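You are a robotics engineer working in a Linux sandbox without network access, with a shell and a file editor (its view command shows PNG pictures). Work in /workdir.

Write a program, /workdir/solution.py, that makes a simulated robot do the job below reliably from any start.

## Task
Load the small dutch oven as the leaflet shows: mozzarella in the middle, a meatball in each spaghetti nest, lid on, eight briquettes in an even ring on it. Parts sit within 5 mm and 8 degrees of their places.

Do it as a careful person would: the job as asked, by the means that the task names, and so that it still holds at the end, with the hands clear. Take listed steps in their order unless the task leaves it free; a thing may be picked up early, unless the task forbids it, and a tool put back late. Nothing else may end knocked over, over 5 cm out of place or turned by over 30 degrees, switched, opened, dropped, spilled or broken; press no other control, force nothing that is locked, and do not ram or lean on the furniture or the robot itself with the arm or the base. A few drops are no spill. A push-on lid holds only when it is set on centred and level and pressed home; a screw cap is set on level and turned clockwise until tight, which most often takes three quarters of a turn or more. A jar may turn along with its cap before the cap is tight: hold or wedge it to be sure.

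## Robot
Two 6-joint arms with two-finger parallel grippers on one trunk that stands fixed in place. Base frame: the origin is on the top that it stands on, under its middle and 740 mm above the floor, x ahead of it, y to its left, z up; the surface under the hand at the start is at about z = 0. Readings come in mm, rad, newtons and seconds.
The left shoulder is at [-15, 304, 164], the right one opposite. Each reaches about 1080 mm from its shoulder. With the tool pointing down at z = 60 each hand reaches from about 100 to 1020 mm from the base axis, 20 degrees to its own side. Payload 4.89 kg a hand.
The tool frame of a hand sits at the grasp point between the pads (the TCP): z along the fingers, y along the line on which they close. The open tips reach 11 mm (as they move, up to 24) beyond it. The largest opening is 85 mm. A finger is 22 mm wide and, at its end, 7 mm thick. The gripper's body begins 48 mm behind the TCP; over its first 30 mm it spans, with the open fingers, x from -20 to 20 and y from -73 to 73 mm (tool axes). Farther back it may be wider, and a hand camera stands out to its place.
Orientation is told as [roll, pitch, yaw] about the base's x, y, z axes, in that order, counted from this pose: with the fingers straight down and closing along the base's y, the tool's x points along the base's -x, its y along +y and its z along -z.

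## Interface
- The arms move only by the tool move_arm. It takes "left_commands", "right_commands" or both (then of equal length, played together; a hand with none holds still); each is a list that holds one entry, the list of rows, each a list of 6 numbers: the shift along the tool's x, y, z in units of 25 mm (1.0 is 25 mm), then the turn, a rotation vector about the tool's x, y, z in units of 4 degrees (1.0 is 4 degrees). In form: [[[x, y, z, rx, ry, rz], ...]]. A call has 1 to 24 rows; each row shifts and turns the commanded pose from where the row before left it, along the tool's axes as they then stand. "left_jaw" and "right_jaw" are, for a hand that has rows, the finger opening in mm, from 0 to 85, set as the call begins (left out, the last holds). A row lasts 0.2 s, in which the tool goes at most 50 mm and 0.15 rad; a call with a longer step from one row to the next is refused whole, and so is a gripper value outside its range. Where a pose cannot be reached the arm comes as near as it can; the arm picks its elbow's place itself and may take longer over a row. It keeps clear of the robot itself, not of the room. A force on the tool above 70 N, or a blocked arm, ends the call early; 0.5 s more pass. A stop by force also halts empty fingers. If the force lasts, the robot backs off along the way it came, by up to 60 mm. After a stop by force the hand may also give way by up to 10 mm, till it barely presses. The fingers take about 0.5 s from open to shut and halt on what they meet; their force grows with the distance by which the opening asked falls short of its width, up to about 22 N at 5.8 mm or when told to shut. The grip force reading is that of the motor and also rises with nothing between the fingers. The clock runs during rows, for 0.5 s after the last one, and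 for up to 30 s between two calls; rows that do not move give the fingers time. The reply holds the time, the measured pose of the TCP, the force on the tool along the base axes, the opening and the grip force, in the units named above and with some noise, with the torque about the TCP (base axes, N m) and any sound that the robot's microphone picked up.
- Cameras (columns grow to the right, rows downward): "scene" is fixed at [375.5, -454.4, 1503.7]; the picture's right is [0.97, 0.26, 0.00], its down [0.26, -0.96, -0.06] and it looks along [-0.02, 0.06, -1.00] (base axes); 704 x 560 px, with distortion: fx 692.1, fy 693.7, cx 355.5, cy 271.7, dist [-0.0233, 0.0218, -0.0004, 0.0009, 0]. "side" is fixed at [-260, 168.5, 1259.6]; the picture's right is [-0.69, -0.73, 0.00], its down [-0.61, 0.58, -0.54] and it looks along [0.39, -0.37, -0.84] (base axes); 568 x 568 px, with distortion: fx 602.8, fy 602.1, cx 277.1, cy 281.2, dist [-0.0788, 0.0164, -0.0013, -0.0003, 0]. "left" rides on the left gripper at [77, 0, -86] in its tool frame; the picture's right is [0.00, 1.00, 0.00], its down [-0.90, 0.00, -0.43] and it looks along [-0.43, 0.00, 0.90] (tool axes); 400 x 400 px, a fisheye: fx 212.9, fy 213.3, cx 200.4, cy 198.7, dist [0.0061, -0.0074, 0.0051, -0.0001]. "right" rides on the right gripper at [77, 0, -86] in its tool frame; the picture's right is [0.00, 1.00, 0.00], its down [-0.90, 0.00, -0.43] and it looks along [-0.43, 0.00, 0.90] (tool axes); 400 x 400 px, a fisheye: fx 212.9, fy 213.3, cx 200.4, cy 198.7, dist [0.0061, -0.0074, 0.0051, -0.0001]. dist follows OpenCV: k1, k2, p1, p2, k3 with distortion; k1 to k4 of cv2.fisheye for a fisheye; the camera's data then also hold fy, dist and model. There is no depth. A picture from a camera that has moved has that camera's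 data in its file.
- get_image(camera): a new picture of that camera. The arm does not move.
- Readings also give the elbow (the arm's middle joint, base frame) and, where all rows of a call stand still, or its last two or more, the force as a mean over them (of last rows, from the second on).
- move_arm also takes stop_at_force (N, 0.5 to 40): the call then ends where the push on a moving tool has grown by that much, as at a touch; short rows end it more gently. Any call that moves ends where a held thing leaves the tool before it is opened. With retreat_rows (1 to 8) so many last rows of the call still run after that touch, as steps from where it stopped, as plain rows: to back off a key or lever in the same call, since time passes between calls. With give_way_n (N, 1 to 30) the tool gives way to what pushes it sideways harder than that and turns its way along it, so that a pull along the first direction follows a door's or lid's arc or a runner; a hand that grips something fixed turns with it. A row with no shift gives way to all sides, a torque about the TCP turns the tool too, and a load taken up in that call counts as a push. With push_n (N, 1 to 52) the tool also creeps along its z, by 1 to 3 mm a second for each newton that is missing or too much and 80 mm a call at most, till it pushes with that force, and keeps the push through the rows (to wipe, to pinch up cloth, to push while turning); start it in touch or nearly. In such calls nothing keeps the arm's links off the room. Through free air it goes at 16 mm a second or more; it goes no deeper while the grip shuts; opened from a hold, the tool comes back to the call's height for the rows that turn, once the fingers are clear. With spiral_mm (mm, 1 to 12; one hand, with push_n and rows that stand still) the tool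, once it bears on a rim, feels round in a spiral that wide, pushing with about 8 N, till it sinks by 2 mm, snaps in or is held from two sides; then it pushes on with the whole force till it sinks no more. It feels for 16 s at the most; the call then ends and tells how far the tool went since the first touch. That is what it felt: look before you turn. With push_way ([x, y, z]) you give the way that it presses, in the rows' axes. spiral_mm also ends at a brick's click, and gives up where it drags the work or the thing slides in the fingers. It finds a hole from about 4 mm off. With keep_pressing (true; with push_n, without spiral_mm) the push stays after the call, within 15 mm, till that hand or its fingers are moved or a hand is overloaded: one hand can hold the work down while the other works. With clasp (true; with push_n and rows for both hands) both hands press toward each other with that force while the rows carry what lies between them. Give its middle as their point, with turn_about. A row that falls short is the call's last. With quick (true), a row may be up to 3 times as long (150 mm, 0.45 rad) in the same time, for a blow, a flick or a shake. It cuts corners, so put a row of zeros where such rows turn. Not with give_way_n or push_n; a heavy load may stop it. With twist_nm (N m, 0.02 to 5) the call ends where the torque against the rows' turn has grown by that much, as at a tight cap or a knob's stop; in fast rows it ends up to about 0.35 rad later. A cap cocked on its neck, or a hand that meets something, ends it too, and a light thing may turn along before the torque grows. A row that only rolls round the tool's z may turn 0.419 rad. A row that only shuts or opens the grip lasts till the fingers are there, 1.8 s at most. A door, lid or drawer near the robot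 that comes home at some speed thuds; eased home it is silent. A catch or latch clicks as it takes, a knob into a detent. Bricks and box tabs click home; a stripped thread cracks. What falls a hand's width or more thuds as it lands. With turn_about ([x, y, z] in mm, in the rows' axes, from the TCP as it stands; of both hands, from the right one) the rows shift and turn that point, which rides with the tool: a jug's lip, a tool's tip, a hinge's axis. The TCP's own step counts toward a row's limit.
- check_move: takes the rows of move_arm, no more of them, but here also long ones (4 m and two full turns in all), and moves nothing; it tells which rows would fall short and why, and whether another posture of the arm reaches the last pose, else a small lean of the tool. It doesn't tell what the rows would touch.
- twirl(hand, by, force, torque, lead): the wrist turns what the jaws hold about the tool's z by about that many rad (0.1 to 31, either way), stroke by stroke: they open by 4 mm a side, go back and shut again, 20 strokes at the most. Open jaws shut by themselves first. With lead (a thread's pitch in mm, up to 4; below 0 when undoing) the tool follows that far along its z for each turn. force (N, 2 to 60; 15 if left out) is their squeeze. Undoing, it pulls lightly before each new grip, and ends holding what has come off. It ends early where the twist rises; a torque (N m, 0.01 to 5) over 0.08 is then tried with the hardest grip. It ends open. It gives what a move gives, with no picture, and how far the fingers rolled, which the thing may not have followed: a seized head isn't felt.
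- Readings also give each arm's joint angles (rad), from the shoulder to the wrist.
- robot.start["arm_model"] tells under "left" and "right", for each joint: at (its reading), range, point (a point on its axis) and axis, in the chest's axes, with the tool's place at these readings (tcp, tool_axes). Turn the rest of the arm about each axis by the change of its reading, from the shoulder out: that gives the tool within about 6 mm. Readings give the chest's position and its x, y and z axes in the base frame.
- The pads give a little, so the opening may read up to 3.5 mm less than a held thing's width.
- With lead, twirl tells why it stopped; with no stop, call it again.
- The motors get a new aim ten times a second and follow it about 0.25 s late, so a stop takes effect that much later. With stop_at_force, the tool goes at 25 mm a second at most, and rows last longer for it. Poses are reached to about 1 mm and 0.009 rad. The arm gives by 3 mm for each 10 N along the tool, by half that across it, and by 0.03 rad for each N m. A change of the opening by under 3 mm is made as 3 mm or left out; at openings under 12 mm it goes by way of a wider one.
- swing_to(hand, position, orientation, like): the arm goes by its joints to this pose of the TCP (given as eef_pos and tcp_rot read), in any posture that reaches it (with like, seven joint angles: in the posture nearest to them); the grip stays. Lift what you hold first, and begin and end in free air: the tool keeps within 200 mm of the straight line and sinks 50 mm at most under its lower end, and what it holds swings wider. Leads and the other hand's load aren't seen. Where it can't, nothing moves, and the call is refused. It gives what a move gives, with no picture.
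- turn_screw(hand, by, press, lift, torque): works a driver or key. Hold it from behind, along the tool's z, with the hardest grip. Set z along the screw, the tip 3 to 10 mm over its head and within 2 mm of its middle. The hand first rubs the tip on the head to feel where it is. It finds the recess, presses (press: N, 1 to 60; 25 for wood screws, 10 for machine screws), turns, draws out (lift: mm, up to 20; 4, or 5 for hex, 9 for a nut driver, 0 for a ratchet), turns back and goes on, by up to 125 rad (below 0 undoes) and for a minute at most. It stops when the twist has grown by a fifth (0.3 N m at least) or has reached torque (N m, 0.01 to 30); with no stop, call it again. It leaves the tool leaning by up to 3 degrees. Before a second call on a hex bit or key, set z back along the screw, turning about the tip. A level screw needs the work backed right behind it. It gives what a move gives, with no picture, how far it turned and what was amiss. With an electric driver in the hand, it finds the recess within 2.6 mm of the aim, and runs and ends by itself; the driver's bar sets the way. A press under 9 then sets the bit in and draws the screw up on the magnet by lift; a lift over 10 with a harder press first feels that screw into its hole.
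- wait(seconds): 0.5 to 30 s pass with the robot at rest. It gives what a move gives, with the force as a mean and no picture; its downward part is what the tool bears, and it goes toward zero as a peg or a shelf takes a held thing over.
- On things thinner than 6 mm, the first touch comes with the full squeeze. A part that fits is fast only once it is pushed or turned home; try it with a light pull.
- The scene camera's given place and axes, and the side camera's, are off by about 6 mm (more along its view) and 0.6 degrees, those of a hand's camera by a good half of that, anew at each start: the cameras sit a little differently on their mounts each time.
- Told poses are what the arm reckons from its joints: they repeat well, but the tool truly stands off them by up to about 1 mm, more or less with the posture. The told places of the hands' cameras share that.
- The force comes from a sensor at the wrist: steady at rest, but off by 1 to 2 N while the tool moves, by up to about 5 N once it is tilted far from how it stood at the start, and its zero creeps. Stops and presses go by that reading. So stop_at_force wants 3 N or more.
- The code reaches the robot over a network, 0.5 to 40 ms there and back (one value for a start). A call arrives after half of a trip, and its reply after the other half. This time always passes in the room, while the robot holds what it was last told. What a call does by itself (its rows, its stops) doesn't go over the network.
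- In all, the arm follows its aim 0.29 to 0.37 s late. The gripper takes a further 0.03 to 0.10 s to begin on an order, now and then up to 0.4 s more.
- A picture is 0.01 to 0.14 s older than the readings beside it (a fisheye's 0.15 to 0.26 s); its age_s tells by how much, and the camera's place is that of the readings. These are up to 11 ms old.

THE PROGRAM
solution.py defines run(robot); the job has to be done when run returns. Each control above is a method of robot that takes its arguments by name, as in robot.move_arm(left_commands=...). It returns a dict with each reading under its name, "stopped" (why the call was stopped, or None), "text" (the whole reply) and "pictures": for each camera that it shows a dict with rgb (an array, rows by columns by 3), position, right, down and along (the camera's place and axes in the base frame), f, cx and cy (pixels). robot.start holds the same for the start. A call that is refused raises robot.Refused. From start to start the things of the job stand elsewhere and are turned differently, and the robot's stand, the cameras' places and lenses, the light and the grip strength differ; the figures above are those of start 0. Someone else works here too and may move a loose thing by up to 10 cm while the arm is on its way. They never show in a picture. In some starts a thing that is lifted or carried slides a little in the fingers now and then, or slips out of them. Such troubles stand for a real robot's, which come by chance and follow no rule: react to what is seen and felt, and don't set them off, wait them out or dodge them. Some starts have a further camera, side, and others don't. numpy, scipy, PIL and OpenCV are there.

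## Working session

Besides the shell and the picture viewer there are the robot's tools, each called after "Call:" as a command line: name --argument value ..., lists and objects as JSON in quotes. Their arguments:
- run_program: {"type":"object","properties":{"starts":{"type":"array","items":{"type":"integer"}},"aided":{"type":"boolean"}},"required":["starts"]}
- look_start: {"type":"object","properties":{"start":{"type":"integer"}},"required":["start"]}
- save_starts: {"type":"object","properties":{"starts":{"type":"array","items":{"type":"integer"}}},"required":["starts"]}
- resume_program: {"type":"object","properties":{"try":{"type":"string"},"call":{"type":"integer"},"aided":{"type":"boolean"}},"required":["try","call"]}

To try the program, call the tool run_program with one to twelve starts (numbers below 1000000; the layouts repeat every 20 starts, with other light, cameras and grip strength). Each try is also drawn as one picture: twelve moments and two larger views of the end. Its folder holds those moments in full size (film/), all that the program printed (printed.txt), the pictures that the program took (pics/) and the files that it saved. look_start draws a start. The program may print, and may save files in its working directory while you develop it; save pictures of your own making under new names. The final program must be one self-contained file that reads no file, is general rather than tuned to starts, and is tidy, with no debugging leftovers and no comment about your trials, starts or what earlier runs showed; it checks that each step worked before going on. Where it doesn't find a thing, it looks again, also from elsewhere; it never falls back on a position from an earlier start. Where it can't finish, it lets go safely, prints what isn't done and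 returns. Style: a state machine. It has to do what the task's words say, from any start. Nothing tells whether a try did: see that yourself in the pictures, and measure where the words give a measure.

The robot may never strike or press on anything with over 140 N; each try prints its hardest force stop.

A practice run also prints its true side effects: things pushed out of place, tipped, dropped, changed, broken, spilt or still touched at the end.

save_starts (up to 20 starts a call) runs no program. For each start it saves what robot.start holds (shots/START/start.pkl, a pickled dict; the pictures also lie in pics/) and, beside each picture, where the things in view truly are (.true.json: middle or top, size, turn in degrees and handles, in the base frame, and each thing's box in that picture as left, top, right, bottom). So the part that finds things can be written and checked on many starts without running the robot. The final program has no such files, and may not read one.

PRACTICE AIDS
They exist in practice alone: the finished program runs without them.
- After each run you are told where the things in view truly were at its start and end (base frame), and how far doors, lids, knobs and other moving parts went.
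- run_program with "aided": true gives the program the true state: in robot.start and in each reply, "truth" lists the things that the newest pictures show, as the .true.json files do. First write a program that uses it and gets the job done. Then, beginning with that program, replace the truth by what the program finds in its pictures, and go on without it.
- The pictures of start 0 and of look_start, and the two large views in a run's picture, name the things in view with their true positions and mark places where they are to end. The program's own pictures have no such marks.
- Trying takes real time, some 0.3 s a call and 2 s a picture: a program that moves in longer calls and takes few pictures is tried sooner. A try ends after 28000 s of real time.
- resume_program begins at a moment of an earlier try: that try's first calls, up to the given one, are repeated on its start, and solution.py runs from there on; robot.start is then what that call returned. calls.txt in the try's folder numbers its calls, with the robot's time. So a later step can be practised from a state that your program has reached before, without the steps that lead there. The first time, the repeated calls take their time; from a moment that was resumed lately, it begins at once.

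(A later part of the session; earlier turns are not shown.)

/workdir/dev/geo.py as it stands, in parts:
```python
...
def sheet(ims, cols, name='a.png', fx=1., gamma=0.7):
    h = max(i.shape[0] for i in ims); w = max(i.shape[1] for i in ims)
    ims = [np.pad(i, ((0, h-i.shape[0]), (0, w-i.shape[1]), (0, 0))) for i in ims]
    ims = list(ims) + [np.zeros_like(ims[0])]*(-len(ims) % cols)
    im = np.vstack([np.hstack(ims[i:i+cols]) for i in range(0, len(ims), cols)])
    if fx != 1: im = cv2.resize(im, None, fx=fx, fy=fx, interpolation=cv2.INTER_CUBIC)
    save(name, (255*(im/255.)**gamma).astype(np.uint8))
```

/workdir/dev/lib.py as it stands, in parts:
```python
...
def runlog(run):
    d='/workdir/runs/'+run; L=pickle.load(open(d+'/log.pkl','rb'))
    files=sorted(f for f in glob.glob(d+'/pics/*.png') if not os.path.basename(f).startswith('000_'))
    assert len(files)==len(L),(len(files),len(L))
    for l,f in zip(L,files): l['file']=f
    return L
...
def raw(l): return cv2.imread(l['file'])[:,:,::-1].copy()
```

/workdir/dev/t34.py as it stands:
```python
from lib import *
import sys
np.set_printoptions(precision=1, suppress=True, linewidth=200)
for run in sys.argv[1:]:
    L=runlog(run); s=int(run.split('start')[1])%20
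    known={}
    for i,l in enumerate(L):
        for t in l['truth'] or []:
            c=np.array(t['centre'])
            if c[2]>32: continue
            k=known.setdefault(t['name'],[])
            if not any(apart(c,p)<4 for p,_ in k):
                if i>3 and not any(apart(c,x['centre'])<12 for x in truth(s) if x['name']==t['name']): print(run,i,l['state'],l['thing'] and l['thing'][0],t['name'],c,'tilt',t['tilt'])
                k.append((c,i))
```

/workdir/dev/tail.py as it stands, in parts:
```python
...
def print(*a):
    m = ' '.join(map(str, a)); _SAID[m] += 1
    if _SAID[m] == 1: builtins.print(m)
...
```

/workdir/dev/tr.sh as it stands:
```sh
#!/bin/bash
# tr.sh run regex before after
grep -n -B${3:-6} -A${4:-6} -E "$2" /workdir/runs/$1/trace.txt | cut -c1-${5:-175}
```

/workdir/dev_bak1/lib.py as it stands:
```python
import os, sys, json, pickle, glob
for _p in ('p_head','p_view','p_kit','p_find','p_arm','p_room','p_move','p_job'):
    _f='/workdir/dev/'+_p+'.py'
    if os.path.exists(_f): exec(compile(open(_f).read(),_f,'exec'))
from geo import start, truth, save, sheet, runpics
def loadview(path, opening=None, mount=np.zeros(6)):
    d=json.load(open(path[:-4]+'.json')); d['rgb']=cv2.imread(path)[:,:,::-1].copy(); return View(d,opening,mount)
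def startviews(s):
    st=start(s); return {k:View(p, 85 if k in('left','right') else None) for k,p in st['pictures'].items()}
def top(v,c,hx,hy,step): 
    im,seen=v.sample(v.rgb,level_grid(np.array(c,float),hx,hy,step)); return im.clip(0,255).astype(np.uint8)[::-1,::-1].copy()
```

Call:
run_program --starts '[22,23,28,30,32,34,35,36,38,39,9,13]' --aided true

```text
start 22: the program ran to its end; ended at 733 s after 427 calls; force stops 0; side effects: none; picture: runs/014_start22/film.png
truly, at the start (base frame, mm): small oven lid middle [259.0, -828.0, 26.0], turned 150.0 degrees; mozzarella piece middle [225.0, -105.0, 15.0], turned 74.0 degrees; spaghetti nest middle [290.0, -132.0, 17.0], turned -106.0 degrees; frozen meatball middle [208.0, -163.0, 18.0], turned -106.0 degrees; spaghetti nest middle [268.0, -211.0, 17.0], turned -36.0 degrees; frozen meatball middle [192.0, -221.0, 18.0], turned -6.0 degrees; spaghetti nest middle [246.0, -290.0, 17.0], turned 34.0 degrees; frozen meatball middle [176.0, -279.0, 18.0], turned 94.0 degrees; quick-light briquette middle [439.0, -105.0, 17.0], turned -96.0 degrees; quick-light briquette middle [431.0, -173.0, 17.0], turned -92.0 degrees; quick-light briquette middle [422.0, -240.0, 17.0], turned -99.0 degrees; quick-light briquette middle [413.0, -307.0, 17.0], turned -102.0 degrees; quick-light briquette middle [507.0, -114.0, 17.0], turned -104.0 degrees; quick-light briquette middle [498.0, -181.0, 17.0], turned -103.0 degrees; quick-light briquette middle [489.0, -249.0, 17.0], turned -98.0 degrees; quick-light briquette middle [481.0, -316.0, 17.0], turned -104.0 degrees
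truly, at the end (base frame, mm): small oven lid middle [326.0, -502.0, 124.0], turned -90.0 degrees; mozzarella piece middle [326.0, -500.0, 44.0], turned 14.0 degrees; spaghetti nest middle [300.0, -455.0, 46.0], turned -149.0 degrees; frozen meatball middle [379.0, -500.0, 58.0], turned 176.0 degrees; spaghetti nest middle [301.0, -546.0, 46.0], turned -19.0 degrees; frozen meatball middle [300.0, -456.0, 58.0], turned -71.0 degrees; spaghetti nest middle [378.0, -499.0, 46.0], turned -12.0 degrees; frozen meatball middle [299.0, -544.0, 59.0], turned 74.0 degrees; quick-light briquette middle [256.0, -501.0, 123.0], turned -90.0 degrees; quick-light briquette middle [399.0, -501.0, 123.0], turned -180.0 degrees; quick-light briquette middle [378.0, -552.0, 123.0], turned -135.0 degrees; quick-light briquette middle [276.0, -552.0, 123.0], turned -135.0 degrees; quick-light briquette middle [277.0, -452.0, 123.0], turned 45.0 degrees; quick-light briquette middle [377.0, -450.0, 123.0], turned -135.0 degrees; quick-light briquette middle [327.0, -431.0, 123.0], turned 90.0 degrees; quick-light briquette middle [327.0, -573.0, 123.0], turned 0.0 degrees
pick: the nest isn't where it was
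The oven is loaded.
time 733 calls 427 pics 79 cpu 51 snags 1 retries {2: 2, 13: 2} repeats []

start 23: the program ran to its end; ended at 661 s after 394 calls; force stops 0; side effects: none; picture: runs/014_start23/film.png
truly, at the start (base frame, mm): small oven lid middle [257.0, -683.0, 26.0], turned 159.0 degrees; mozzarella piece middle [177.0, -33.0, 15.0], turned 100.0 degrees; spaghetti nest middle [247.0, -29.0, 17.0], turned -80.0 degrees; frozen meatball middle [187.0, -92.0, 18.0], turned -80.0 degrees; spaghetti nest middle [261.0, -110.0, 17.0], turned -10.0 degrees; frozen meatball middle [197.0, -152.0, 18.0], turned 20.0 degrees; spaghetti nest middle [275.0, -191.0, 17.0], turned 60.0 degrees; frozen meatball middle [208.0, -211.0, 18.0], turned 120.0 degrees; quick-light briquette middle [399.0, -5.0, 17.0], turned -85.0 degrees; quick-light briquette middle [404.0, -73.0, 17.0], turned -81.0 degrees; quick-light briquette middle [409.0, -140.0, 17.0], turned -88.0 degrees; quick-light briquette middle [414.0, -208.0, 17.0], turned -90.0 degrees; quick-light briquette middle [467.0, 0.0, 17.0], turned -92.0 degrees; quick-light briquette middle [472.0, -68.0, 17.0], turned -92.0 degrees; quick-light briquette middle [477.0, -135.0, 17.0], turned -87.0 degrees; quick-light briquette middle [482.0, -203.0, 17.0], turned -92.0 degrees
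truly, at the end (base frame, mm): small oven lid middle [325.0, -401.0, 124.0], turned 90.0 degrees; mozzarella piece middle [325.0, -401.0, 44.0], turned 40.0 degrees; spaghetti nest middle [299.0, -446.0, 46.0], turned 146.0 degrees; frozen meatball middle [299.0, -445.0, 58.0], turned -139.0 degrees; spaghetti nest middle [300.0, -356.0, 46.0], turned 5.0 degrees; frozen meatball middle [299.0, -356.0, 58.0], turned 7.0 degrees; spaghetti nest middle [378.0, -401.0, 46.0], turned 16.0 degrees; frozen meatball middle [379.0, -403.0, 58.0], turned 80.0 degrees; quick-light briquette middle [253.0, -399.0, 123.0], turned 89.0 degrees; quick-light briquette middle [397.0, -402.0, 123.0], turned -180.0 degrees; quick-light briquette middle [274.0, -350.0, 123.0], turned 135.0 degrees; quick-light briquette middle [274.0, -450.0, 123.0], turned -45.0 degrees; quick-light briquette middle [325.0, -471.0, 123.0], turned -1.0 degrees; quick-light briquette middle [375.0, -350.0, 123.0], turned 134.0 degrees; quick-light briquette middle [325.0, -329.0, 123.0], turned -180.0 degrees; quick-light briquette middle [376.0, -451.0, 123.0], turned -135.0 degrees
The oven is loaded.
time 661 calls 394 pics 71 cpu 46 snags 0 retries {} repeats []

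start 28: the program ran to its end; ended at 670 s after 389 calls; force stops 0; side effects: none; picture: runs/014_start28/film.png
truly, at the start (base frame, mm): small oven lid middle [219.0, -809.0, 26.0], turned 97.0 degrees; mozzarella piece middle [231.0, -93.0, 15.0], turned 88.0 degrees; spaghetti nest middle [301.0, -104.0, 17.0], turned -92.0 degrees; frozen meatball middle [229.0, -153.0, 18.0], turned -92.0 degrees; spaghetti nest middle [298.0, -186.0, 17.0], turned -22.0 degrees; frozen meatball middle [227.0, -213.0, 18.0], turned 8.0 degrees; spaghetti nest middle [294.0, -268.0, 17.0], turned 48.0 degrees; frozen meatball middle [224.0, -273.0, 18.0], turned 108.0 degrees; quick-light briquette middle [496.0, -118.0, 17.0], turned -88.0 degrees; quick-light briquette middle [497.0, -186.0, 17.0], turned -84.0 degrees; quick-light briquette middle [498.0, -254.0, 17.0], turned -91.0 degrees; quick-light briquette middle [499.0, -322.0, 17.0], turned -94.0 degrees; quick-light briquette middle [564.0, -117.0, 17.0], turned -96.0 degrees; quick-light briquette middle [565.0, -185.0, 17.0], turned -95.0 degrees; quick-light briquette middle [566.0, -253.0, 17.0], turned -90.0 degrees; quick-light briquette middle [567.0, -321.0, 17.0], turned -96.0 degrees
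truly, at the end (base frame, mm): small oven lid middle [325.0, -498.0, 124.0], turned 89.0 degrees; mozzarella piece middle [325.0, -499.0, 44.0], turned 29.0 degrees; spaghetti nest middle [300.0, -545.0, 46.0], turned 27.0 degrees; frozen meatball middle [298.0, -454.0, 58.0], turned -153.0 degrees; spaghetti nest middle [299.0, -456.0, 46.0], turned -38.0 degrees; frozen meatball middle [377.0, -498.0, 58.0], turned -50.0 degrees; spaghetti nest middle [377.0, -499.0, 46.0], turned 20.0 degrees; frozen meatball middle [299.0, -545.0, 58.0], turned 21.0 degrees; quick-light briquette middle [254.0, -499.0, 123.0], turned -90.0 degrees; quick-light briquette middle [325.0, -427.0, 123.0], turned -179.0 degrees; quick-light briquette middle [324.0, -570.0, 123.0], turned 179.0 degrees; quick-light briquette middle [275.0, -550.0, 123.0], turned -135.0 degrees; quick-light briquette middle [376.0, -448.0, 123.0], turned 135.0 degrees; quick-light briquette middle [396.0, -499.0, 123.0], turned -90.0 degrees; quick-light briquette middle [374.0, -548.0, 123.0], turned 135.0 degrees; quick-light briquette middle [276.0, -447.0, 123.0], turned -135.0 degrees
The oven is loaded.
time 670 calls 389 pics 70 cpu 40 snags 0 retries {} repeats []

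start 30: the program ran to its end; ended at 696 s after 423 calls; force stops 0; side effects: none; picture: runs/014_start30/film.png
truly, at the start (base frame, mm): small oven lid middle [337.0, -318.0, 26.0], turned -71.0 degrees; mozzarella piece middle [233.0, 396.0, 15.0], turned 79.0 degrees; spaghetti nest middle [300.0, 375.0, 17.0], turned -101.0 degrees; frozen meatball middle [221.0, 338.0, 18.0], turned -101.0 degrees; spaghetti nest middle [284.0, 294.0, 17.0], turned -31.0 degrees; frozen meatball middle [209.0, 279.0, 18.0], turned -1.0 degrees; spaghetti nest middle [268.0, 214.0, 17.0], turned 39.0 degrees; frozen meatball middle [198.0, 220.0, 18.0], turned 99.0 degrees; quick-light briquette middle [407.0, 405.0, 17.0], turned -81.0 degrees; quick-light briquette middle [416.0, 338.0, 17.0], turned -77.0 degrees; quick-light briquette middle [426.0, 270.0, 17.0], turned -84.0 degrees; quick-light briquette middle [435.0, 203.0, 17.0], turned -87.0 degrees; quick-light briquette middle [474.0, 414.0, 17.0], turned -89.0 degrees; quick-light briquette middle [484.0, 347.0, 17.0], turned -88.0 degrees; quick-light briquette middle [493.0, 280.0, 17.0], turned -83.0 degrees; quick-light briquette middle [503.0, 212.0, 17.0], turned -89.0 degrees
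truly, at the end (base frame, mm): small oven lid middle [325.0, 0.0, 124.0], turned -90.0 degrees; mozzarella piece middle [325.0, 1.0, 44.0], turned 34.0 degrees; spaghetti nest middle [299.0, -46.0, 46.0], turned -41.0 degrees; frozen meatball middle [300.0, -44.0, 58.0], turned -89.0 degrees; spaghetti nest middle [299.0, 45.0, 46.0], turned -61.0 degrees; frozen meatball middle [376.0, -1.0, 59.0], turned 12.0 degrees; spaghetti nest middle [377.0, 1.0, 46.0], turned 99.0 degrees; frozen meatball middle [300.0, 45.0, 58.0], turned 131.0 degrees; quick-light briquette middle [396.0, 0.0, 123.0], turned -180.0 degrees; quick-light briquette middle [275.0, -51.0, 123.0], turned -135.0 degrees; quick-light briquette middle [253.0, 0.0, 123.0], turned -90.0 degrees; quick-light briquette middle [324.0, -71.0, 123.0], turned -180.0 degrees; quick-light briquette middle [376.0, 50.0, 123.0], turned -135.0 degrees; quick-light briquette middle [325.0, 73.0, 123.0], turned -180.0 degrees; quick-light briquette middle [376.0, -50.0, 123.0], turned -135.0 degrees; quick-light briquette middle [275.0, 52.0, 123.0], turned -45.0 degrees
pick: the meatball isn't where it was
The oven is loaded.
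time 696 calls 423 pics 79 cpu 54 snags 1 retries {4: 2} repeats []

start 32: the program ran to its end; ended at 675 s after 400 calls; force stops 0; side effects: none; picture: runs/014_start32/film.png
truly, at the start (base frame, mm): small oven lid middle [203.0, -803.0, 26.0], turned 158.0 degrees; mozzarella piece middle [168.0, -136.0, 15.0], turned 91.0 degrees; spaghetti nest middle [238.0, -142.0, 17.0], turned -89.0 degrees; frozen meatball middle [168.0, -195.0, 18.0], turned -89.0 degrees; spaghetti nest middle [239.0, -224.0, 17.0], turned -19.0 degrees; frozen meatball middle [169.0, -256.0, 18.0], turned 11.0 degrees; spaghetti nest middle [240.0, -306.0, 17.0], turned 51.0 degrees; frozen meatball middle [170.0, -315.0, 18.0], turned 111.0 degrees; quick-light briquette middle [415.0, -89.0, 17.0], turned -92.0 degrees; quick-light briquette middle [411.0, -156.0, 17.0], turned -88.0 degrees; quick-light briquette middle [407.0, -224.0, 17.0], turned -95.0 degrees; quick-light briquette middle [404.0, -292.0, 17.0], turned -98.0 degrees; quick-light briquette middle [483.0, -92.0, 17.0], turned -100.0 degrees; quick-light briquette middle [479.0, -160.0, 17.0], turned -99.0 degrees; quick-light briquette middle [475.0, -228.0, 17.0], turned -94.0 degrees; quick-light briquette middle [472.0, -296.0, 17.0], turned -100.0 degrees
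truly, at the end (base frame, mm): small oven lid middle [326.0, -499.0, 124.0], turned -90.0 degrees; mozzarella piece middle [325.0, -501.0, 44.0], turned 30.0 degrees; spaghetti nest middle [298.0, -456.0, 46.0], turned 45.0 degrees; frozen meatball middle [379.0, -501.0, 58.0], turned -166.0 degrees; spaghetti nest middle [379.0, -500.0, 46.0], turned -79.0 degrees; frozen meatball middle [299.0, -455.0, 58.0], turned -64.0 degrees; spaghetti nest middle [299.0, -544.0, 46.0], turned 49.0 degrees; frozen meatball middle [298.0, -546.0, 58.0], turned -31.0 degrees; quick-light briquette middle [396.0, -500.0, 123.0], turned -90.0 degrees; quick-light briquette middle [253.0, -501.0, 123.0], turned 90.0 degrees; quick-light briquette middle [275.0, -450.0, 123.0], turned -45.0 degrees; quick-light briquette middle [274.0, -550.0, 123.0], turned -135.0 degrees; quick-light briquette middle [376.0, -450.0, 123.0], turned -135.0 degrees; quick-light briquette middle [324.0, -430.0, 123.0], turned 0.0 degrees; quick-light briquette middle [376.0, -552.0, 123.0], turned 135.0 degrees; quick-light briquette middle [324.0, -570.0, 123.0], turned -1.0 degrees
pick: the nest isn't where it was
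The oven is loaded.
time 675 calls 400 pics 74 cpu 44 snags 1 retries {2: 2} repeats []

start 34: the program ran to its end; ended at 673 s after 390 calls; force stops 0; side effects: none; picture: runs/014_start34/film.png
truly, at the start (base frame, mm): small oven lid middle [236.0, -800.0, 26.0], turned 38.0 degrees; mozzarella piece middle [144.0, -148.0, 15.0], turned 120.0 degrees; spaghetti nest middle [209.0, -120.0, 17.0], turned -60.0 degrees; frozen meatball middle [173.0, -200.0, 18.0], turned -60.0 degrees; spaghetti nest middle [249.0, -191.0, 17.0], turned 10.0 degrees; frozen meatball middle [203.0, -252.0, 18.0], turned 40.0 degrees; spaghetti nest middle [290.0, -263.0, 17.0], turned 80.0 degrees; frozen meatball middle [233.0, -304.0, 18.0], turned 140.0 degrees; quick-light briquette middle [465.0, -102.0, 17.0], turned -94.0 degrees; quick-light briquette middle [459.0, -169.0, 17.0], turned -90.0 degrees; quick-light briquette middle [453.0, -237.0, 17.0], turned -97.0 degrees; quick-light briquette middle [447.0, -305.0, 17.0], turned -100.0 degrees; quick-light briquette middle [533.0, -108.0, 17.0], turned -102.0 degrees; quick-light briquette middle [527.0, -175.0, 17.0], turned -101.0 degrees; quick-light briquette middle [521.0, -243.0, 17.0], turned -96.0 degrees; quick-light briquette middle [515.0, -311.0, 17.0], turned -102.0 degrees
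truly, at the end (base frame, mm): small oven lid middle [326.0, -500.0, 124.0], turned 90.0 degrees; mozzarella piece middle [326.0, -500.0, 44.0], turned 30.0 degrees; spaghetti nest middle [299.0, -546.0, 46.0], turned 16.0 degrees; frozen meatball middle [378.0, -501.0, 58.0], turned -134.0 degrees; spaghetti nest middle [300.0, -455.0, 46.0], turned -35.0 degrees; frozen meatball middle [301.0, -453.0, 58.0], turned -41.0 degrees; spaghetti nest middle [379.0, -500.0, 46.0], turned 20.0 degrees; frozen meatball middle [301.0, -543.0, 58.0], turned 66.0 degrees; quick-light briquette middle [397.0, -501.0, 123.0], turned -90.0 degrees; quick-light briquette middle [326.0, -429.0, 123.0], turned -180.0 degrees; quick-light briquette middle [276.0, -450.0, 123.0], turned -44.0 degrees; quick-light briquette middle [276.0, -552.0, 123.0], turned 44.0 degrees; quick-light briquette middle [376.0, -449.0, 123.0], turned 135.0 degrees; quick-light briquette middle [256.0, -501.0, 123.0], turned 90.0 degrees; quick-light briquette middle [377.0, -550.0, 123.0], turned -135.0 degrees; quick-light briquette middle [327.0, -571.0, 123.0], turned 90.0 degrees
The oven is loaded.
time 673 calls 390 pics 72 cpu 44 snags 0 retries {} repeats []

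start 35: the program ran to its end; ended at 686 s after 409 calls; force stops 0; side effects: none; picture: runs/014_start35/film.png
truly, at the start (base frame, mm): small oven lid middle [259.0, -297.0, 26.0], turned 97.0 degrees; mozzarella piece middle [206.0, 410.0, 15.0], turned 78.0 degrees; spaghetti nest middle [272.0, 388.0, 17.0], turned -102.0 degrees; frozen meatball middle [193.0, 352.0, 18.0], turned -102.0 degrees; spaghetti nest middle [255.0, 308.0, 17.0], turned -32.0 degrees; frozen meatball middle [180.0, 293.0, 18.0], turned -2.0 degrees; spaghetti nest middle [238.0, 227.0, 17.0], turned 38.0 degrees; frozen meatball middle [168.0, 234.0, 18.0], turned 98.0 degrees; quick-light briquette middle [448.0, 402.0, 17.0], turned -91.0 degrees; quick-light briquette middle [446.0, 334.0, 17.0], turned -87.0 degrees; quick-light briquette middle [443.0, 266.0, 17.0], turned -94.0 degrees; quick-light briquette middle [441.0, 198.0, 17.0], turned -97.0 degrees; quick-light briquette middle [516.0, 400.0, 17.0], turned -99.0 degrees; quick-light briquette middle [514.0, 332.0, 17.0], turned -98.0 degrees; quick-light briquette middle [511.0, 264.0, 17.0], turned -93.0 degrees; quick-light briquette middle [509.0, 196.0, 17.0], turned -99.0 degrees
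truly, at the end (base frame, mm): small oven lid middle [325.0, 0.0, 124.0], turned 90.0 degrees; mozzarella piece middle [324.0, 0.0, 44.0], turned 33.0 degrees; spaghetti nest middle [299.0, -46.0, 46.0], turned -42.0 degrees; frozen meatball middle [297.0, -46.0, 58.0], turned -91.0 degrees; spaghetti nest middle [299.0, 46.0, 46.0], turned -62.0 degrees; frozen meatball middle [297.0, 45.0, 58.0], turned -7.0 degrees; spaghetti nest middle [378.0, 0.0, 46.0], turned -83.0 degrees; frozen meatball middle [377.0, 1.0, 58.0], turned 95.0 degrees; quick-light briquette middle [326.0, 72.0, 123.0], turned 0.0 degrees; quick-light briquette middle [376.0, -51.0, 123.0], turned -45.0 degrees; quick-light briquette middle [324.0, -71.0, 123.0], turned 0.0 degrees; quick-light briquette middle [275.0, -49.0, 123.0], turned 45.0 degrees; quick-light briquette middle [376.0, 51.0, 123.0], turned -45.0 degrees; quick-light briquette middle [396.0, -1.0, 123.0], turned -90.0 degrees; quick-light briquette middle [273.0, 52.0, 123.0], turned -135.0 degrees; quick-light briquette middle [253.0, 0.0, 123.0], turned 180.0 degrees
The oven is loaded.
time 686 calls 409 pics 76 cpu 50 snags 0 retries {} repeats []

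start 36: the program ran to its end; ended at 742 s after 444 calls; force stops 0; side effects: none; picture: runs/014_start36/film.png
truly, at the start (base frame, mm): small oven lid middle [290.0, -481.0, 26.0], turned -159.0 degrees; mozzarella piece middle [159.0, 192.0, 15.0], turned 87.0 degrees; spaghetti nest middle [229.0, 180.0, 17.0], turned -93.0 degrees; frozen meatball middle [156.0, 132.0, 18.0], turned -93.0 degrees; spaghetti nest middle [224.0, 98.0, 17.0], turned -23.0 degrees; frozen meatball middle [152.0, 72.0, 18.0], turned 7.0 degrees; spaghetti nest middle [219.0, 16.0, 17.0], turned 47.0 degrees; frozen meatball middle [149.0, 12.0, 18.0], turned 107.0 degrees; quick-light briquette middle [416.0, 202.0, 17.0], turned -84.0 degrees; quick-light briquette middle [422.0, 134.0, 17.0], turned -80.0 degrees; quick-light briquette middle [428.0, 66.0, 17.0], turned -87.0 degrees; quick-light briquette middle [434.0, -2.0, 17.0], turned -90.0 degrees; quick-light briquette middle [484.0, 207.0, 17.0], turned -92.0 degrees; quick-light briquette middle [489.0, 140.0, 17.0], turned -91.0 degrees; quick-light briquette middle [495.0, 72.0, 17.0], turned -86.0 degrees; quick-light briquette middle [501.0, 4.0, 17.0], turned -92.0 degrees
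truly, at the end (base frame, mm): small oven lid middle [325.0, -198.0, 124.0], turned -90.0 degrees; mozzarella piece middle [324.0, -201.0, 44.0], turned 118.0 degrees; spaghetti nest middle [297.0, -156.0, 46.0], turned -109.0 degrees; frozen meatball middle [300.0, -246.0, 58.0], turned -110.0 degrees; spaghetti nest middle [377.0, -200.0, 46.0], turned 8.0 degrees; frozen meatball middle [299.0, -155.0, 58.0], turned -39.0 degrees; spaghetti nest middle [298.0, -246.0, 46.0], turned -89.0 degrees; frozen meatball middle [376.0, -201.0, 58.0], turned 61.0 degrees; quick-light briquette middle [397.0, -200.0, 123.0], turned -91.0 degrees; quick-light briquette middle [376.0, -249.0, 123.0], turned -135.0 degrees; quick-light briquette middle [254.0, -200.0, 123.0], turned -90.0 degrees; quick-light briquette middle [274.0, -249.0, 123.0], turned -135.0 degrees; quick-light briquette middle [376.0, -148.0, 123.0], turned -45.0 degrees; quick-light briquette middle [325.0, -128.0, 123.0], turned 0.0 degrees; quick-light briquette middle [274.0, -149.0, 123.0], turned 45.0 degrees; quick-light briquette middle [324.0, -269.0, 123.0], turned 90.0 degrees
pick: stopped in row 4 (left hand): the held thing left the tool; the commanded pose is now the measured one
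pick: the fingers met something on their way to the nest
The oven is loaded.
time 742 calls 444 pics 83 cpu 56 snags 2 retries {0: 2, 1: 2} repeats []

start 38: the program ran to its end; ended at 729 s after 419 calls; force stops 0; side effects: none; picture: runs/014_start38/film.png
truly, at the start (base frame, mm): small oven lid middle [306.0, -376.0, 26.0], turned 106.0 degrees; mozzarella piece middle [235.0, 273.0, 15.0], turned 83.0 degrees; spaghetti nest middle [304.0, 256.0, 17.0], turned -97.0 degrees; frozen meatball middle [228.0, 213.0, 18.0], turned -97.0 degrees; spaghetti nest middle [294.0, 175.0, 17.0], turned -27.0 degrees; frozen meatball middle [221.0, 153.0, 18.0], turned 3.0 degrees; spaghetti nest middle [284.0, 93.0, 17.0], turned 43.0 degrees; frozen meatball middle [214.0, 94.0, 18.0], turned 103.0 degrees; quick-light briquette middle [442.0, 302.0, 17.0], turned -83.0 degrees; quick-light briquette middle [449.0, 234.0, 17.0], turned -79.0 degrees; quick-light briquette middle [456.0, 166.0, 17.0], turned -86.0 degrees; quick-light briquette middle [463.0, 99.0, 17.0], turned -89.0 degrees; quick-light briquette middle [510.0, 308.0, 17.0], turned -91.0 degrees; quick-light briquette middle [517.0, 241.0, 17.0], turned -90.0 degrees; quick-light briquette middle [523.0, 173.0, 17.0], turned -85.0 degrees; quick-light briquette middle [530.0, 106.0, 17.0], turned -91.0 degrees
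truly, at the end (base frame, mm): small oven lid middle [327.0, -99.0, 124.0], turned -90.0 degrees; mozzarella piece middle [326.0, -100.0, 44.0], turned 53.0 degrees; spaghetti nest middle [299.0, -144.0, 46.0], turned 37.0 degrees; frozen meatball middle [297.0, -145.0, 58.0], turned -107.0 degrees; spaghetti nest middle [299.0, -53.0, 46.0], turned -117.0 degrees; frozen meatball middle [298.0, -55.0, 58.0], turned -12.0 degrees; spaghetti nest middle [377.0, -100.0, 46.0], turned 103.0 degrees; frozen meatball middle [378.0, -101.0, 58.0], turned 104.0 degrees; quick-light briquette middle [397.0, -98.0, 123.0], turned -180.0 degrees; quick-light briquette middle [377.0, -150.0, 123.0], turned 45.0 degrees; quick-light briquette middle [255.0, -98.0, 123.0], turned -91.0 degrees; quick-light briquette middle [275.0, -150.0, 123.0], turned 45.0 degrees; quick-light briquette middle [376.0, -49.0, 123.0], turned -45.0 degrees; quick-light briquette middle [326.0, -27.0, 123.0], turned -180.0 degrees; quick-light briquette middle [327.0, -170.0, 123.0], turned 0.0 degrees; quick-light briquette middle [276.0, -49.0, 123.0], turned -45.0 degrees
pick: the lid isn't where it was
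The oven is loaded.
time 729 calls 419 pics 79 cpu 62 snags 1 retries {7: 2} repeats []

start 39: the program ran to its end; ended at 924 s after 549 calls; force stops 0; side effects: none; picture: runs/014_start39/film.png
truly, at the start (base frame, mm): small oven lid middle [348.0, -413.0, 26.0], turned -116.0 degrees; mozzarella piece middle [185.0, 286.0, 15.0], turned 98.0 degrees; spaghetti nest middle [255.0, 288.0, 17.0], turned -82.0 degrees; frozen meatball middle [193.0, 226.0, 18.0], turned -82.0 degrees; spaghetti nest middle [267.0, 207.0, 17.0], turned -12.0 degrees; frozen meatball middle [202.0, 167.0, 18.0], turned 18.0 degrees; spaghetti nest middle [279.0, 125.0, 17.0], turned 58.0 degrees; frozen meatball middle [211.0, 107.0, 18.0], turned 118.0 degrees; quick-light briquette middle [410.0, 285.0, 17.0], turned -85.0 degrees; quick-light briquette middle [415.0, 218.0, 17.0], turned -81.0 degrees; quick-light briquette middle [420.0, 150.0, 17.0], turned -88.0 degrees; quick-light briquette middle [425.0, 82.0, 17.0], turned -91.0 degrees; quick-light briquette middle [478.0, 290.0, 17.0], turned -93.0 degrees; quick-light briquette middle [483.0, 222.0, 17.0], turned -92.0 degrees; quick-light briquette middle [488.0, 155.0, 17.0], turned -87.0 degrees; quick-light briquette middle [492.0, 87.0, 17.0], turned -93.0 degrees
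truly, at the end (base frame, mm): small oven lid middle [326.0, -100.0, 124.0], turned -90.0 degrees; mozzarella piece middle [326.0, -101.0, 44.0], turned 65.0 degrees; spaghetti nest middle [299.0, -146.0, 46.0], turned -7.0 degrees; frozen meatball middle [300.0, -144.0, 58.0], turned -64.0 degrees; spaghetti nest middle [299.0, -55.0, 46.0], turned 5.0 degrees; frozen meatball middle [300.0, -56.0, 58.0], turned 3.0 degrees; spaghetti nest middle [377.0, -100.0, 46.0], turned 162.0 degrees; frozen meatball middle [377.0, -100.0, 58.0], turned 117.0 degrees; quick-light briquette middle [384.0, -59.0, 123.0], turned -55.0 degrees; quick-light briquette middle [394.0, -112.0, 123.0], turned -100.0 degrees; quick-light briquette middle [267.0, -140.0, 123.0], turned -145.0 degrees; quick-light briquette middle [312.0, -170.0, 123.0], turned 80.0 degrees; quick-light briquette middle [336.0, -28.0, 123.0], turned 169.0 degrees; quick-light briquette middle [284.0, -40.0, 123.0], turned 35.0 degrees; quick-light briquette middle [255.0, -87.0, 123.0], turned -101.0 degrees; quick-light briquette middle [366.0, -156.0, 123.0], turned 125.0 degrees
pick: stopped in row 5 (left hand): the held thing left the tool; the commanded pose is now the measured one
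place: the briquette met something above its place
The oven is loaded.
time 924 calls 549 pics 111 cpu 91 snags 2 retries {0: 2, 8: 2, 9: 2} repeats []

start 9: the program ran to its end; ended at 755 s after 450 calls; force stops 0; side effects: none; picture: runs/014_start9/film.png
truly, at the start (base frame, mm): small oven lid middle [286.0, -589.0, 26.0], turned 145.0 degrees; mozzarella piece middle [113.0, 114.0, 15.0], turned 107.0 degrees; spaghetti nest middle [182.0, 126.0, 17.0], turned -73.0 degrees; frozen meatball middle [130.0, 56.0, 18.0], turned -73.0 degrees; spaghetti nest middle [206.0, 48.0, 17.0], turned -3.0 degrees; frozen meatball middle [148.0, -1.0, 18.0], turned 27.0 degrees; spaghetti nest middle [230.0, -31.0, 17.0], turned 67.0 degrees; frozen meatball middle [165.0, -59.0, 18.0], turned 127.0 degrees; quick-light briquette middle [357.0, 138.0, 17.0], turned -90.0 degrees; quick-light briquette middle [357.0, 70.0, 17.0], turned -85.0 degrees; quick-light briquette middle [356.0, 2.0, 17.0], turned -93.0 degrees; quick-light briquette middle [355.0, -66.0, 17.0], turned -95.0 degrees; quick-light briquette middle [425.0, 137.0, 17.0], turned -97.0 degrees; quick-light briquette middle [425.0, 69.0, 17.0], turned -97.0 degrees; quick-light briquette middle [424.0, 1.0, 17.0], turned -92.0 degrees; quick-light briquette middle [423.0, -67.0, 17.0], turned -97.0 degrees
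truly, at the end (base frame, mm): small oven lid middle [277.0, -251.0, 124.0], turned 90.0 degrees; mozzarella piece middle [276.0, -250.0, 44.0], turned 167.0 degrees; spaghetti nest middle [249.0, -204.0, 46.0], turned -88.0 degrees; frozen meatball middle [250.0, -296.0, 58.0], turned -28.0 degrees; spaghetti nest middle [329.0, -250.0, 46.0], turned -167.0 degrees; frozen meatball middle [249.0, -205.0, 58.0], turned -4.0 degrees; spaghetti nest middle [251.0, -295.0, 46.0], turned -173.0 degrees; frozen meatball middle [331.0, -251.0, 58.0], turned 83.0 degrees; quick-light briquette middle [276.0, -179.0, 123.0], turned -180.0 degrees; quick-light briquette middle [326.0, -302.0, 123.0], turned 45.0 degrees; quick-light briquette middle [277.0, -322.0, 123.0], turned -90.0 degrees; quick-light briquette middle [225.0, -303.0, 123.0], turned -45.0 degrees; quick-light briquette middle [326.0, -201.0, 123.0], turned -45.0 degrees; quick-light briquette middle [348.0, -252.0, 123.0], turned -90.0 degrees; quick-light briquette middle [226.0, -200.0, 123.0], turned -136.0 degrees; quick-light briquette middle [205.0, -251.0, 123.0], turned 90.0 degrees
pick: the nest isn't where it was
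The oven is loaded.
time 755 calls 450 pics 81 cpu 48 snags 1 retries {1: 2, 2: 2} repeats []

start 13: the program ran to its end; ended at 642 s after 397 calls; force stops 0; side effects: none; picture: runs/014_start13/film.png
truly, at the start (base frame, mm): small oven lid middle [347.0, -392.0, 26.0], turned 15.0 degrees; mozzarella piece middle [175.0, 284.0, 15.0], turned 80.0 degrees; spaghetti nest middle [243.0, 263.0, 17.0], turned -100.0 degrees; frozen meatball middle [164.0, 225.0, 18.0], turned -100.0 degrees; spaghetti nest middle [228.0, 183.0, 17.0], turned -30.0 degrees; frozen meatball middle [154.0, 166.0, 18.0], turned 0.0 degrees; spaghetti nest middle [213.0, 102.0, 17.0], turned 40.0 degrees; frozen meatball middle [143.0, 107.0, 18.0], turned 100.0 degrees; quick-light briquette middle [463.0, 310.0, 17.0], turned -97.0 degrees; quick-light briquette middle [454.0, 242.0, 17.0], turned -93.0 degrees; quick-light briquette middle [444.0, 175.0, 17.0], turned -100.0 degrees; quick-light briquette middle [434.0, 108.0, 17.0], turned -103.0 degrees; quick-light briquette middle [531.0, 300.0, 17.0], turned -105.0 degrees; quick-light briquette middle [521.0, 233.0, 17.0], turned -104.0 degrees; quick-light briquette middle [511.0, 166.0, 17.0], turned -99.0 degrees; quick-light briquette middle [502.0, 98.0, 17.0], turned -105.0 degrees
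truly, at the end (base frame, mm): small oven lid middle [325.0, -98.0, 124.0], turned 90.0 degrees; mozzarella piece middle [325.0, -100.0, 44.0], turned 64.0 degrees; spaghetti nest middle [298.0, -147.0, 46.0], turned -10.0 degrees; frozen meatball middle [299.0, -146.0, 58.0], turned -72.0 degrees; spaghetti nest middle [298.0, -55.0, 46.0], turned -77.0 degrees; frozen meatball middle [299.0, -55.0, 58.0], turned -2.0 degrees; spaghetti nest middle [377.0, -100.0, 46.0], turned 100.0 degrees; frozen meatball middle [377.0, -100.0, 58.0], turned 99.0 degrees; quick-light briquette middle [395.0, -100.0, 123.0], turned 0.0 degrees; quick-light briquette middle [374.0, -151.0, 123.0], turned -47.0 degrees; quick-light briquette middle [323.0, -170.0, 123.0], turned -91.0 degrees; quick-light briquette middle [273.0, -149.0, 123.0], turned -136.0 degrees; quick-light briquette middle [374.0, -49.0, 123.0], turned -45.0 degrees; quick-light briquette middle [325.0, -28.0, 123.0], turned 0.0 degrees; quick-light briquette middle [273.0, -49.0, 123.0], turned 45.0 degrees; quick-light briquette middle [252.0, -99.0, 123.0], turned -180.0 degrees
The oven is loaded.
time 642 calls 397 pics 74 cpu 47 snags 0 retries {} repeats []
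```

```bash
cd /workdir/dev; cp -r /workdir/dev /workdir/dev_bak3 2>/dev/null; rm -rf /workdir/dev_bak3/cache; grep -n -E "measured oven|SNAG|^MEASURE|lid off|lid fit" ../runs/014_start39/trace.txt | cut -c1-170 | head -40
```

```text
2:MEASURE t=0 call=0 right 
11:   measured oven [325.2 -99.1   0. ] 0.1 mount [-0.82, 1.01, 7.3, -0.25, 0.21, -0.1]
45:MEASURE t=112 call=63 left mozzarella
54:   measured oven [325.1 -99.9   0. ] 0.0 mount [-0.4, -1.14, -2.02, -0.22, 0.21, -0.18]
68:   SNAG stopped in row 5 (left hand): the held thing left the tool; the commanded pose is now the measured one
250:   lid fit (array([ 347.7, -412.2,    0. ]), 0.0, np.float64(63.5)) [([348.0, -413.0, 26.0], 0, -116.0)]
257:   lid fit (array([325.4, -99.6, 149.4]), 0.0, np.float64(99.0)) [([325.0, -100.0, 173.0], 0, -90.0)]
264:      lid off goal [-0.4  0.8  0. ] 1 q1.00 err [0.3 0.8 0. ] y1 
287:      lid off goal [-0.4  0.8  0. ] 1 q1.00 err [0.3 0.6 0. ] y1 
302:MEASURE t=586 call=334 right briquette
307:   measured oven [ 325.5 -100.2    0. ] 34.7 mount [-0.82, 1.01, 7.3, -0.25, 0.21, -0.1]
312:   SNAG the briquette met something above its place
324:      lid off goal [-0.8  0.4  0. ] 1 q1.00 err [0.1 1.  0. ] y36 
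346:      lid off goal [-0.8  0.4  0. ] 1 q1.00 err [0.3 1.  0. ] y36 
367:      lid off goal [-0.8  0.4  0. ] 1 q1.00 err [0.2 1.1 0. ] y36 
389:      lid off goal [-0.8  0.4  0. ] 1 q1.00 err [0.  0.9 0. ] y36 
412:      lid off goal [-0.8  0.4  0. ] 1 q1.00 err [-0.1  1.1  0. ] y36 
436:      lid off goal [-0.8  0.4  0. ] 1 q1.00 err [0.1 1.2 0. ] y36 
461:      lid off goal [-0.8  0.4  0. ] 1 q1.00 err [0.1 0.6 0. ] y36 
488:      lid off goal [-0.8  0.4  0. ] 1 q1.00 err [0.4 1.4 0. ] y36 
516:      lid off goal [-0.8  0.4  0. ] 1 q1.00 err [-1.   1.3  0. ] y36 
```

```bash
cd /workdir/dev; for s in 22 30 32 38 9 36; do echo "== $s"; ./tr.sh 014_start$s "SNAG" 7 1 150; done; python t34.py $(cd ../runs; ls -d 014_*) | cut -c1-150
```

```text
== 22
59-      nest off goal [-0.7  0.5  0. ]  q1.00 err [ 1.  -1.9  0.4] 
60-APPROACH t=115 call=67 right nest
61-    pic 14 call 70 right [ 271.  -155.2   96.2] [89.9 13. ]
62-   thing [ 269.8 -210.3    4. ] q1.00 err [1.8 0.7 0. ]
63-PICK t=120 call=70 right nest
64-      71 jaw 63.0 [ 271.  -155.2   96.2] F [0.2 0.8 0.4] w 63.2 g 0.1  
65-    pic 15 call 75 right [ 270.6 -206.9   70.2] [-104.8  -14. ]
66:   SNAG the nest isn't where it was
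67-   thing [ 269.8 -210.3    4. ] q1.00 err [27.8 16.7  0. ]
== 30
114-      nest off goal [-0.2 -0.6  0. ]  q0.92 err [-0.3  0.2  0.4] 
115-APPROACH t=222 call=127 left meatball
116-    pic 26 call 130 left [251.9 219.8  97. ] [-0.1 13.1]
117-   thing [197.2 219.7   4. ] q1.00 err [-0.8 -0.3  0. ]
118-PICK t=228 call=130 left meatball
119-      131 jaw 39.0 [252.  219.8  97.1] F [-0.5 -0.9  0.2] w 39.1 g 0.1  
120-    pic 27 call 134 left [199.8 215.3  73.4] [-59.8  13.7]
121:   SNAG the meatball isn't where it was
122-   thing [197.2 219.7   4. ] q1.00 err [-11.8 -59.3   0. ]
== 32
59-      nest off goal [ 1.6 -0.2  0. ]  q0.98 err [-0.4 -0.6  0.4] 
60-APPROACH t=116 call=67 right nest
61-    pic 14 call 70 right [ 240.1 -250.8   96.3] [89.8 13. ]
62-   thing [ 239.6 -307.3    4. ] q1.00 err [-0.4 -1.3  0. ]
63-PICK t=121 call=70 right nest
64-      71 jaw 63.0 [ 240.1 -250.8   96.3] F [-0.1 -0.3  0.9] w 62.8 g 0.1  
65-    pic 15 call 74 right [ 242.5 -303.7   70. ] [45.3 21. ]
66:   SNAG the nest isn't where it was
67-   thing [ 239.6 -307.3    4. ] q1.00 err [ 19.6 -48.3   0. ]
== 38
194-APPROACH t=347 call=197 left lid
195-    pic 39 call 203 right [ 353.4 -403.2  154. ] [-30.1  13. ]
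196-   thing [ 306. -376.    0.] q1.00 err [-0.  0.  0.] y-0
197-PICK t=360 call=203 right lid
198-      204 jaw 34.0 [ 353.5 -403.2  154.1] F [ 0.9 -0.8  0.8] w 34.0 g 0.0  
199-    pic 40 call 207 right [ 306.4 -375.6   87.8] [-74.3   0.1]
200-   lid fit None [([351.0, -323.0, 26.0], 0, 106.0)]
201:   SNAG the lid isn't where it was
202-   thing [ 306. -376.    0.] q1.00 err [-45. -53.   0.] y-0
== 9
55-      nest off goal [ 0.7 -0.8  0. ]  q1.00 err [-0.3 -0.1  0.4] 
56-APPROACH t=108 call=64 right nest
57-    pic 13 call 67 right [206.2  -8.3  96.2] [-89.9  13. ]
58-   thing [205.6  47.3   4. ] q1.00 err [-0.4 -0.7  0. ]
59-PICK t=113 call=67 right nest
60-      68 jaw 63.0 [206.3  -8.3  96.3] F [0.2 0.1 0.9] w 63.3 g 0.1  
61-    pic 14 call 71 right [205.6  47.   69.6] [-75.3   0.1]
62:   SNAG the nest isn't where it was
63-   thing [205.6  47.3   4. ] q1.00 err [-19.4  77.3   0. ]
== 36
31-   thing [158.3 191.5   4. ] q0.98 err [-0.7 -0.5 -0. ]
32-PICK t=72 call=40 left mozzarella
33-      41 jaw 46.0 [204.  168.5  94.4] F [ 1.4 -0.6 -0.1] w 46.4 g 0.0  
34-    pic 11 call 44 left [160.5 188.1  71.4] [-60.2  14. ]
35-      45 rows 4 [161.2 188.1  57.4] F [ 1.6 -0.5  0.4] w 46.4 g 0.0  
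36-      46 rows 10 [159.9 187.5  34.9] F [ 1.4 -1.   0.9] w 46.4 g 0.0  
37-      47 jaw 34.2 [160.  187.4  35.1] F [ 1.4 -0.8  0.6] w 35.2 g 1.2 stopped in row 4 (left hand): the held thing left the tool; the comman 
38:   SNAG stopped in row 4 (left hand): the held thing left the tool; the commanded pose is now the measured one
39-   thing [158.4 191.6   2.7] q0.98 err [-0.6 -0.4 -1.3]
--
67-    pic 18 call 84 left [218.2  70.5  95.1] [89.8 13. ]
68-   thing [219.1  16.1   4. ] q1.00 err [0.1 0.1 0. ]
69-PICK t=147 call=84 left nest
70-      85 jaw 63.0 [218.2  70.5  95.2] F [-0.8  0.5  0.6] w 63.2 g 0.0  
71-    pic 19 call 88 left [218.8  15.5  70.6] [30.   0.2]
72-      89 rows 4 [219.3  17.   57.8] F [ 0.2 -0.2  0.7] w 63.2 g 0.0  
73-      90 rows 10 [219.5  15.1  44.6] F [-0.2  0.   0.4] w 63.2 g 0.0 stopped in row 8 (left hand): the force on the tool changed by as much 
74:   SNAG the fingers met something on their way to the nest
75-   thing [219.1  16.    4.2] q1.00 err [ 0.1 -0.   0.2]
014_start22 15 pick nest spaghetti nest [ 242. -227.   17.] tilt 0
014_start23 35 approach lid small oven lid [ 350. -656.   26.] tilt 0
014_start30 27 pick meatball frozen meatball [262. 257.  18.] tilt 112
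014_start30 43 approach lid small oven lid [ 380. -273.   26.] tilt 0
014_start32 15 pick nest spaghetti nest [ 220. -259.   17.] tilt 0
014_start36 19 pick nest spaghetti nest [203.  76.  17.] tilt 0
014_start38 40 pick lid small oven lid [ 351. -323.   26.] tilt 0
014_start9 44 approach lid small oven lid [ 317. -535.   26.] tilt 0
014_start9 45 approach lid small oven lid [ 323. -509.   26.] tilt 0
```

```bash
cd /workdir/dev; sed -n 294,322p ../runs/014_start39/trace.txt | cut -c1-150; grep -h "measured oven" ../runs/014_*/trace.txt | sed 's/.*\] \(.*\) mount.*/\1/' | tr '\n' ' '; echo; echo mozz; grep -h -E "jaw 3[34]\.[0-9]" ../runs/01[0-4]_*/trace.txt | awk '{for(i=1;i<=NF;i++) if($i=="w" && $(i+3)>0.5) printf "%s:%s/%s ", $3,$(i+1),$(i+3)}'; echo; echo nest; grep -h -E "jaw 47.0" ../runs/014_*/trace.txt | awk '{for(i=1;i<=NF;i++) if($i=="w") printf "%s/%s ", $(i+1),$(i+3)}'; echo
python - <<'EOF'
from lib import *
for run in sorted(os.path.basename(p) for p in glob.glob('/workdir/runs/014_*')):
    L=runlog(run); l=[l for l in L if l['state']=='inspect' and sum('meat' in t['name'] and t['centre'][2]>50 for t in l['truth'])==3][0]
    print(run[9:],[t['tilt'] for t in l['truth'] if 'meat' in t['name']],end='; ')
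L=runlog('014_start39'); i=[i for i,l in enumerate(L) if l['state']=='measure'][-1]
sheet([raw(L[j]) for j in (i-2,i-1,i,i+1)],4)
EOF
```

```text
    pic 68 call 327 right [419.6 149.1  69.9] [ 2.3 -0.1]
      328 rows 4 [419.8 149.3  58.1] F [ 0.2 -0.4 -0.3] w 50.9 g 0.1  
      329 rows 10 [419.7 149.1  36.5] F [-0.3  0.2 -0.4] w 50.9 g 0.0  
      330 jaw 35.0 [419.  149.7  36.7] F [-0.1  0.  -0.2] w 40.6 g 23.0  
   thing [419.6 149.5   4.8] q1.00 err [-0.4 -0.5  0.8] y0
PLACE t=582 call=331 right briquette
    pic 69 call 334 right [255.  -99.3 192.4] [-90.   -0.1]
   in hand [-0.7  0.1  1. ] tilt 1 yaw 0
MEASURE t=586 call=334 right briquette
    pic 70 call 337 right [ 311.8 -154.4  305.7] [-104.7   13. ]
   in hand [-0.7  0.2  0.6] tilt 13 yaw -0
    pic 71 call 340 right [373.6 -72.5 221.1] [29.7 12.9]
   in hand [-0.5  0.4  1.1] tilt 13 yaw 0
   measured oven [ 325.5 -100.2    0. ] 34.7 mount [-0.82, 1.01, 7.3, -0.25, 0.21, -0.1]
PLACE t=594 call=340 right briquette
    pic 72 call 343 right [ 266.6 -140.5  192.2] [-55.    0.1]
   in hand [-0.1 -0.8  0.8] tilt 1 yaw 0
      344 rows 9 [ 266.3 -140.4  168.5] F [-0.3  0.5  0.7] w 40.6 g 22.9 stopped in row 7 (right hand): the force on the tool changed by as muc 
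   SNAG the briquette met something above its place
RECOVER t=600 call=344 right briquette
PLACE t=603 call=346 right briquette
    pic 73 call 349 right [424.3  81.7  70. ] [-91.4  -0.1]
   in hand [-0.7 -0.4  0.6] tilt 2 yaw 0
      350 rows 6 [423.5  81.4  47.1] F [-0.3  0.2 -0.1] w 40.6 g 23.3  
      351 rows 14 [423.4  81.7  36.5] F [ 0.1 -0.4  0.2] w 40.6 g 23.4 stopped in row 14 (right hand): the force on the tool changed by as mu 
      352 jaw 45.0 [423.3  81.7  36.4] F [ 0.2 -0.4 -0.1] w 44.8 g 0.1  
INSPECT t=618 call=354 right briquette
    pic 74 call 358 right [286.  -60.1 225.3] [135.1  12.9]
    pic 75 call 361 right [ 273.6 -130.4  196.8] [135.   13.4]
0.2 0.0 0.3 -0.4 0.2 0.1 0.1 -0.1 0.2 -0.2 -0.0 -0.0 -0.1 0.7 0.1 0.1 0.0 34.7 0.1 
mozz
34.5:35.3/1.8 34.5:35.2/2.9 34.5:35.3/2.1 34.5:35.3/1.5 34.5:35.2/1.5 34.5:35.2/1.7 34.5:35.3/1.9 34.2:35.2/1.9 34.2:35.1/2.5 34.2:35.3/1.2 34.2:35.2/2.5 34.2:35.1/2.6 33.5:33.3/0.6 34.2:35.1/1.7 34.2:34.7/2.4 34.2:35.2/1.4 34.2:35.3/2.0 33.5:34.3/1.4 34.2:35.2/1.9 34.2:35.1/2.3 34.2:34.8/2.7 34.2:35.1/1.9 34.2:34.7/1.6 34.2:34.7/1.2 34.2:35.2/2.0 34.2:35.2/1.2 34.2:35.2/2.6 34.2:35.3/1.5 34.2:35.2/2.3 34.2:35.2/2.6 34.2:34.7/2.2 
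nest
50.4/7.8 49.7/6.7 50.4/9.1 50.1/8.7 49.7/7.5 49.7/6.6 49.6/7.1 50.7/12.5 50.0/10.5 48.8/5.0 50.4/10.0 49.2/5.8 50.4/7.4 50.0/6.2 50.7/8.8 50.4/9.6 49.9/8.5 51.3/10.9 48.8/4.5 50.8/12.4 49.7/7.5 51.1/6.8 51.1/7.0 51.1/9.4 50.4/10.2 50.8/13.1 49.6/8.1 50.2/8.1 50.2/9.3 50.5/10.7 49.3/7.8 49.9/7.5 50.9/12.3 50.1/12.4 50.4/13.5 50.1/10.5 49.6/10.0 
13 [0, 0, 0]; 22 [0, 0, 42]; 23 [0, 0, 0]; 28 [0, 0, 0]; 30 [0, 18, 112]; 32 [0, 0, 89]; 34 [0, 0, 0]; 35 [0, 0, 0]; 36 [0, 0, 0]; 38 [8, 0, 0]; 39 [0, 0, 0]; 9 [0, 0, 0]; 
```

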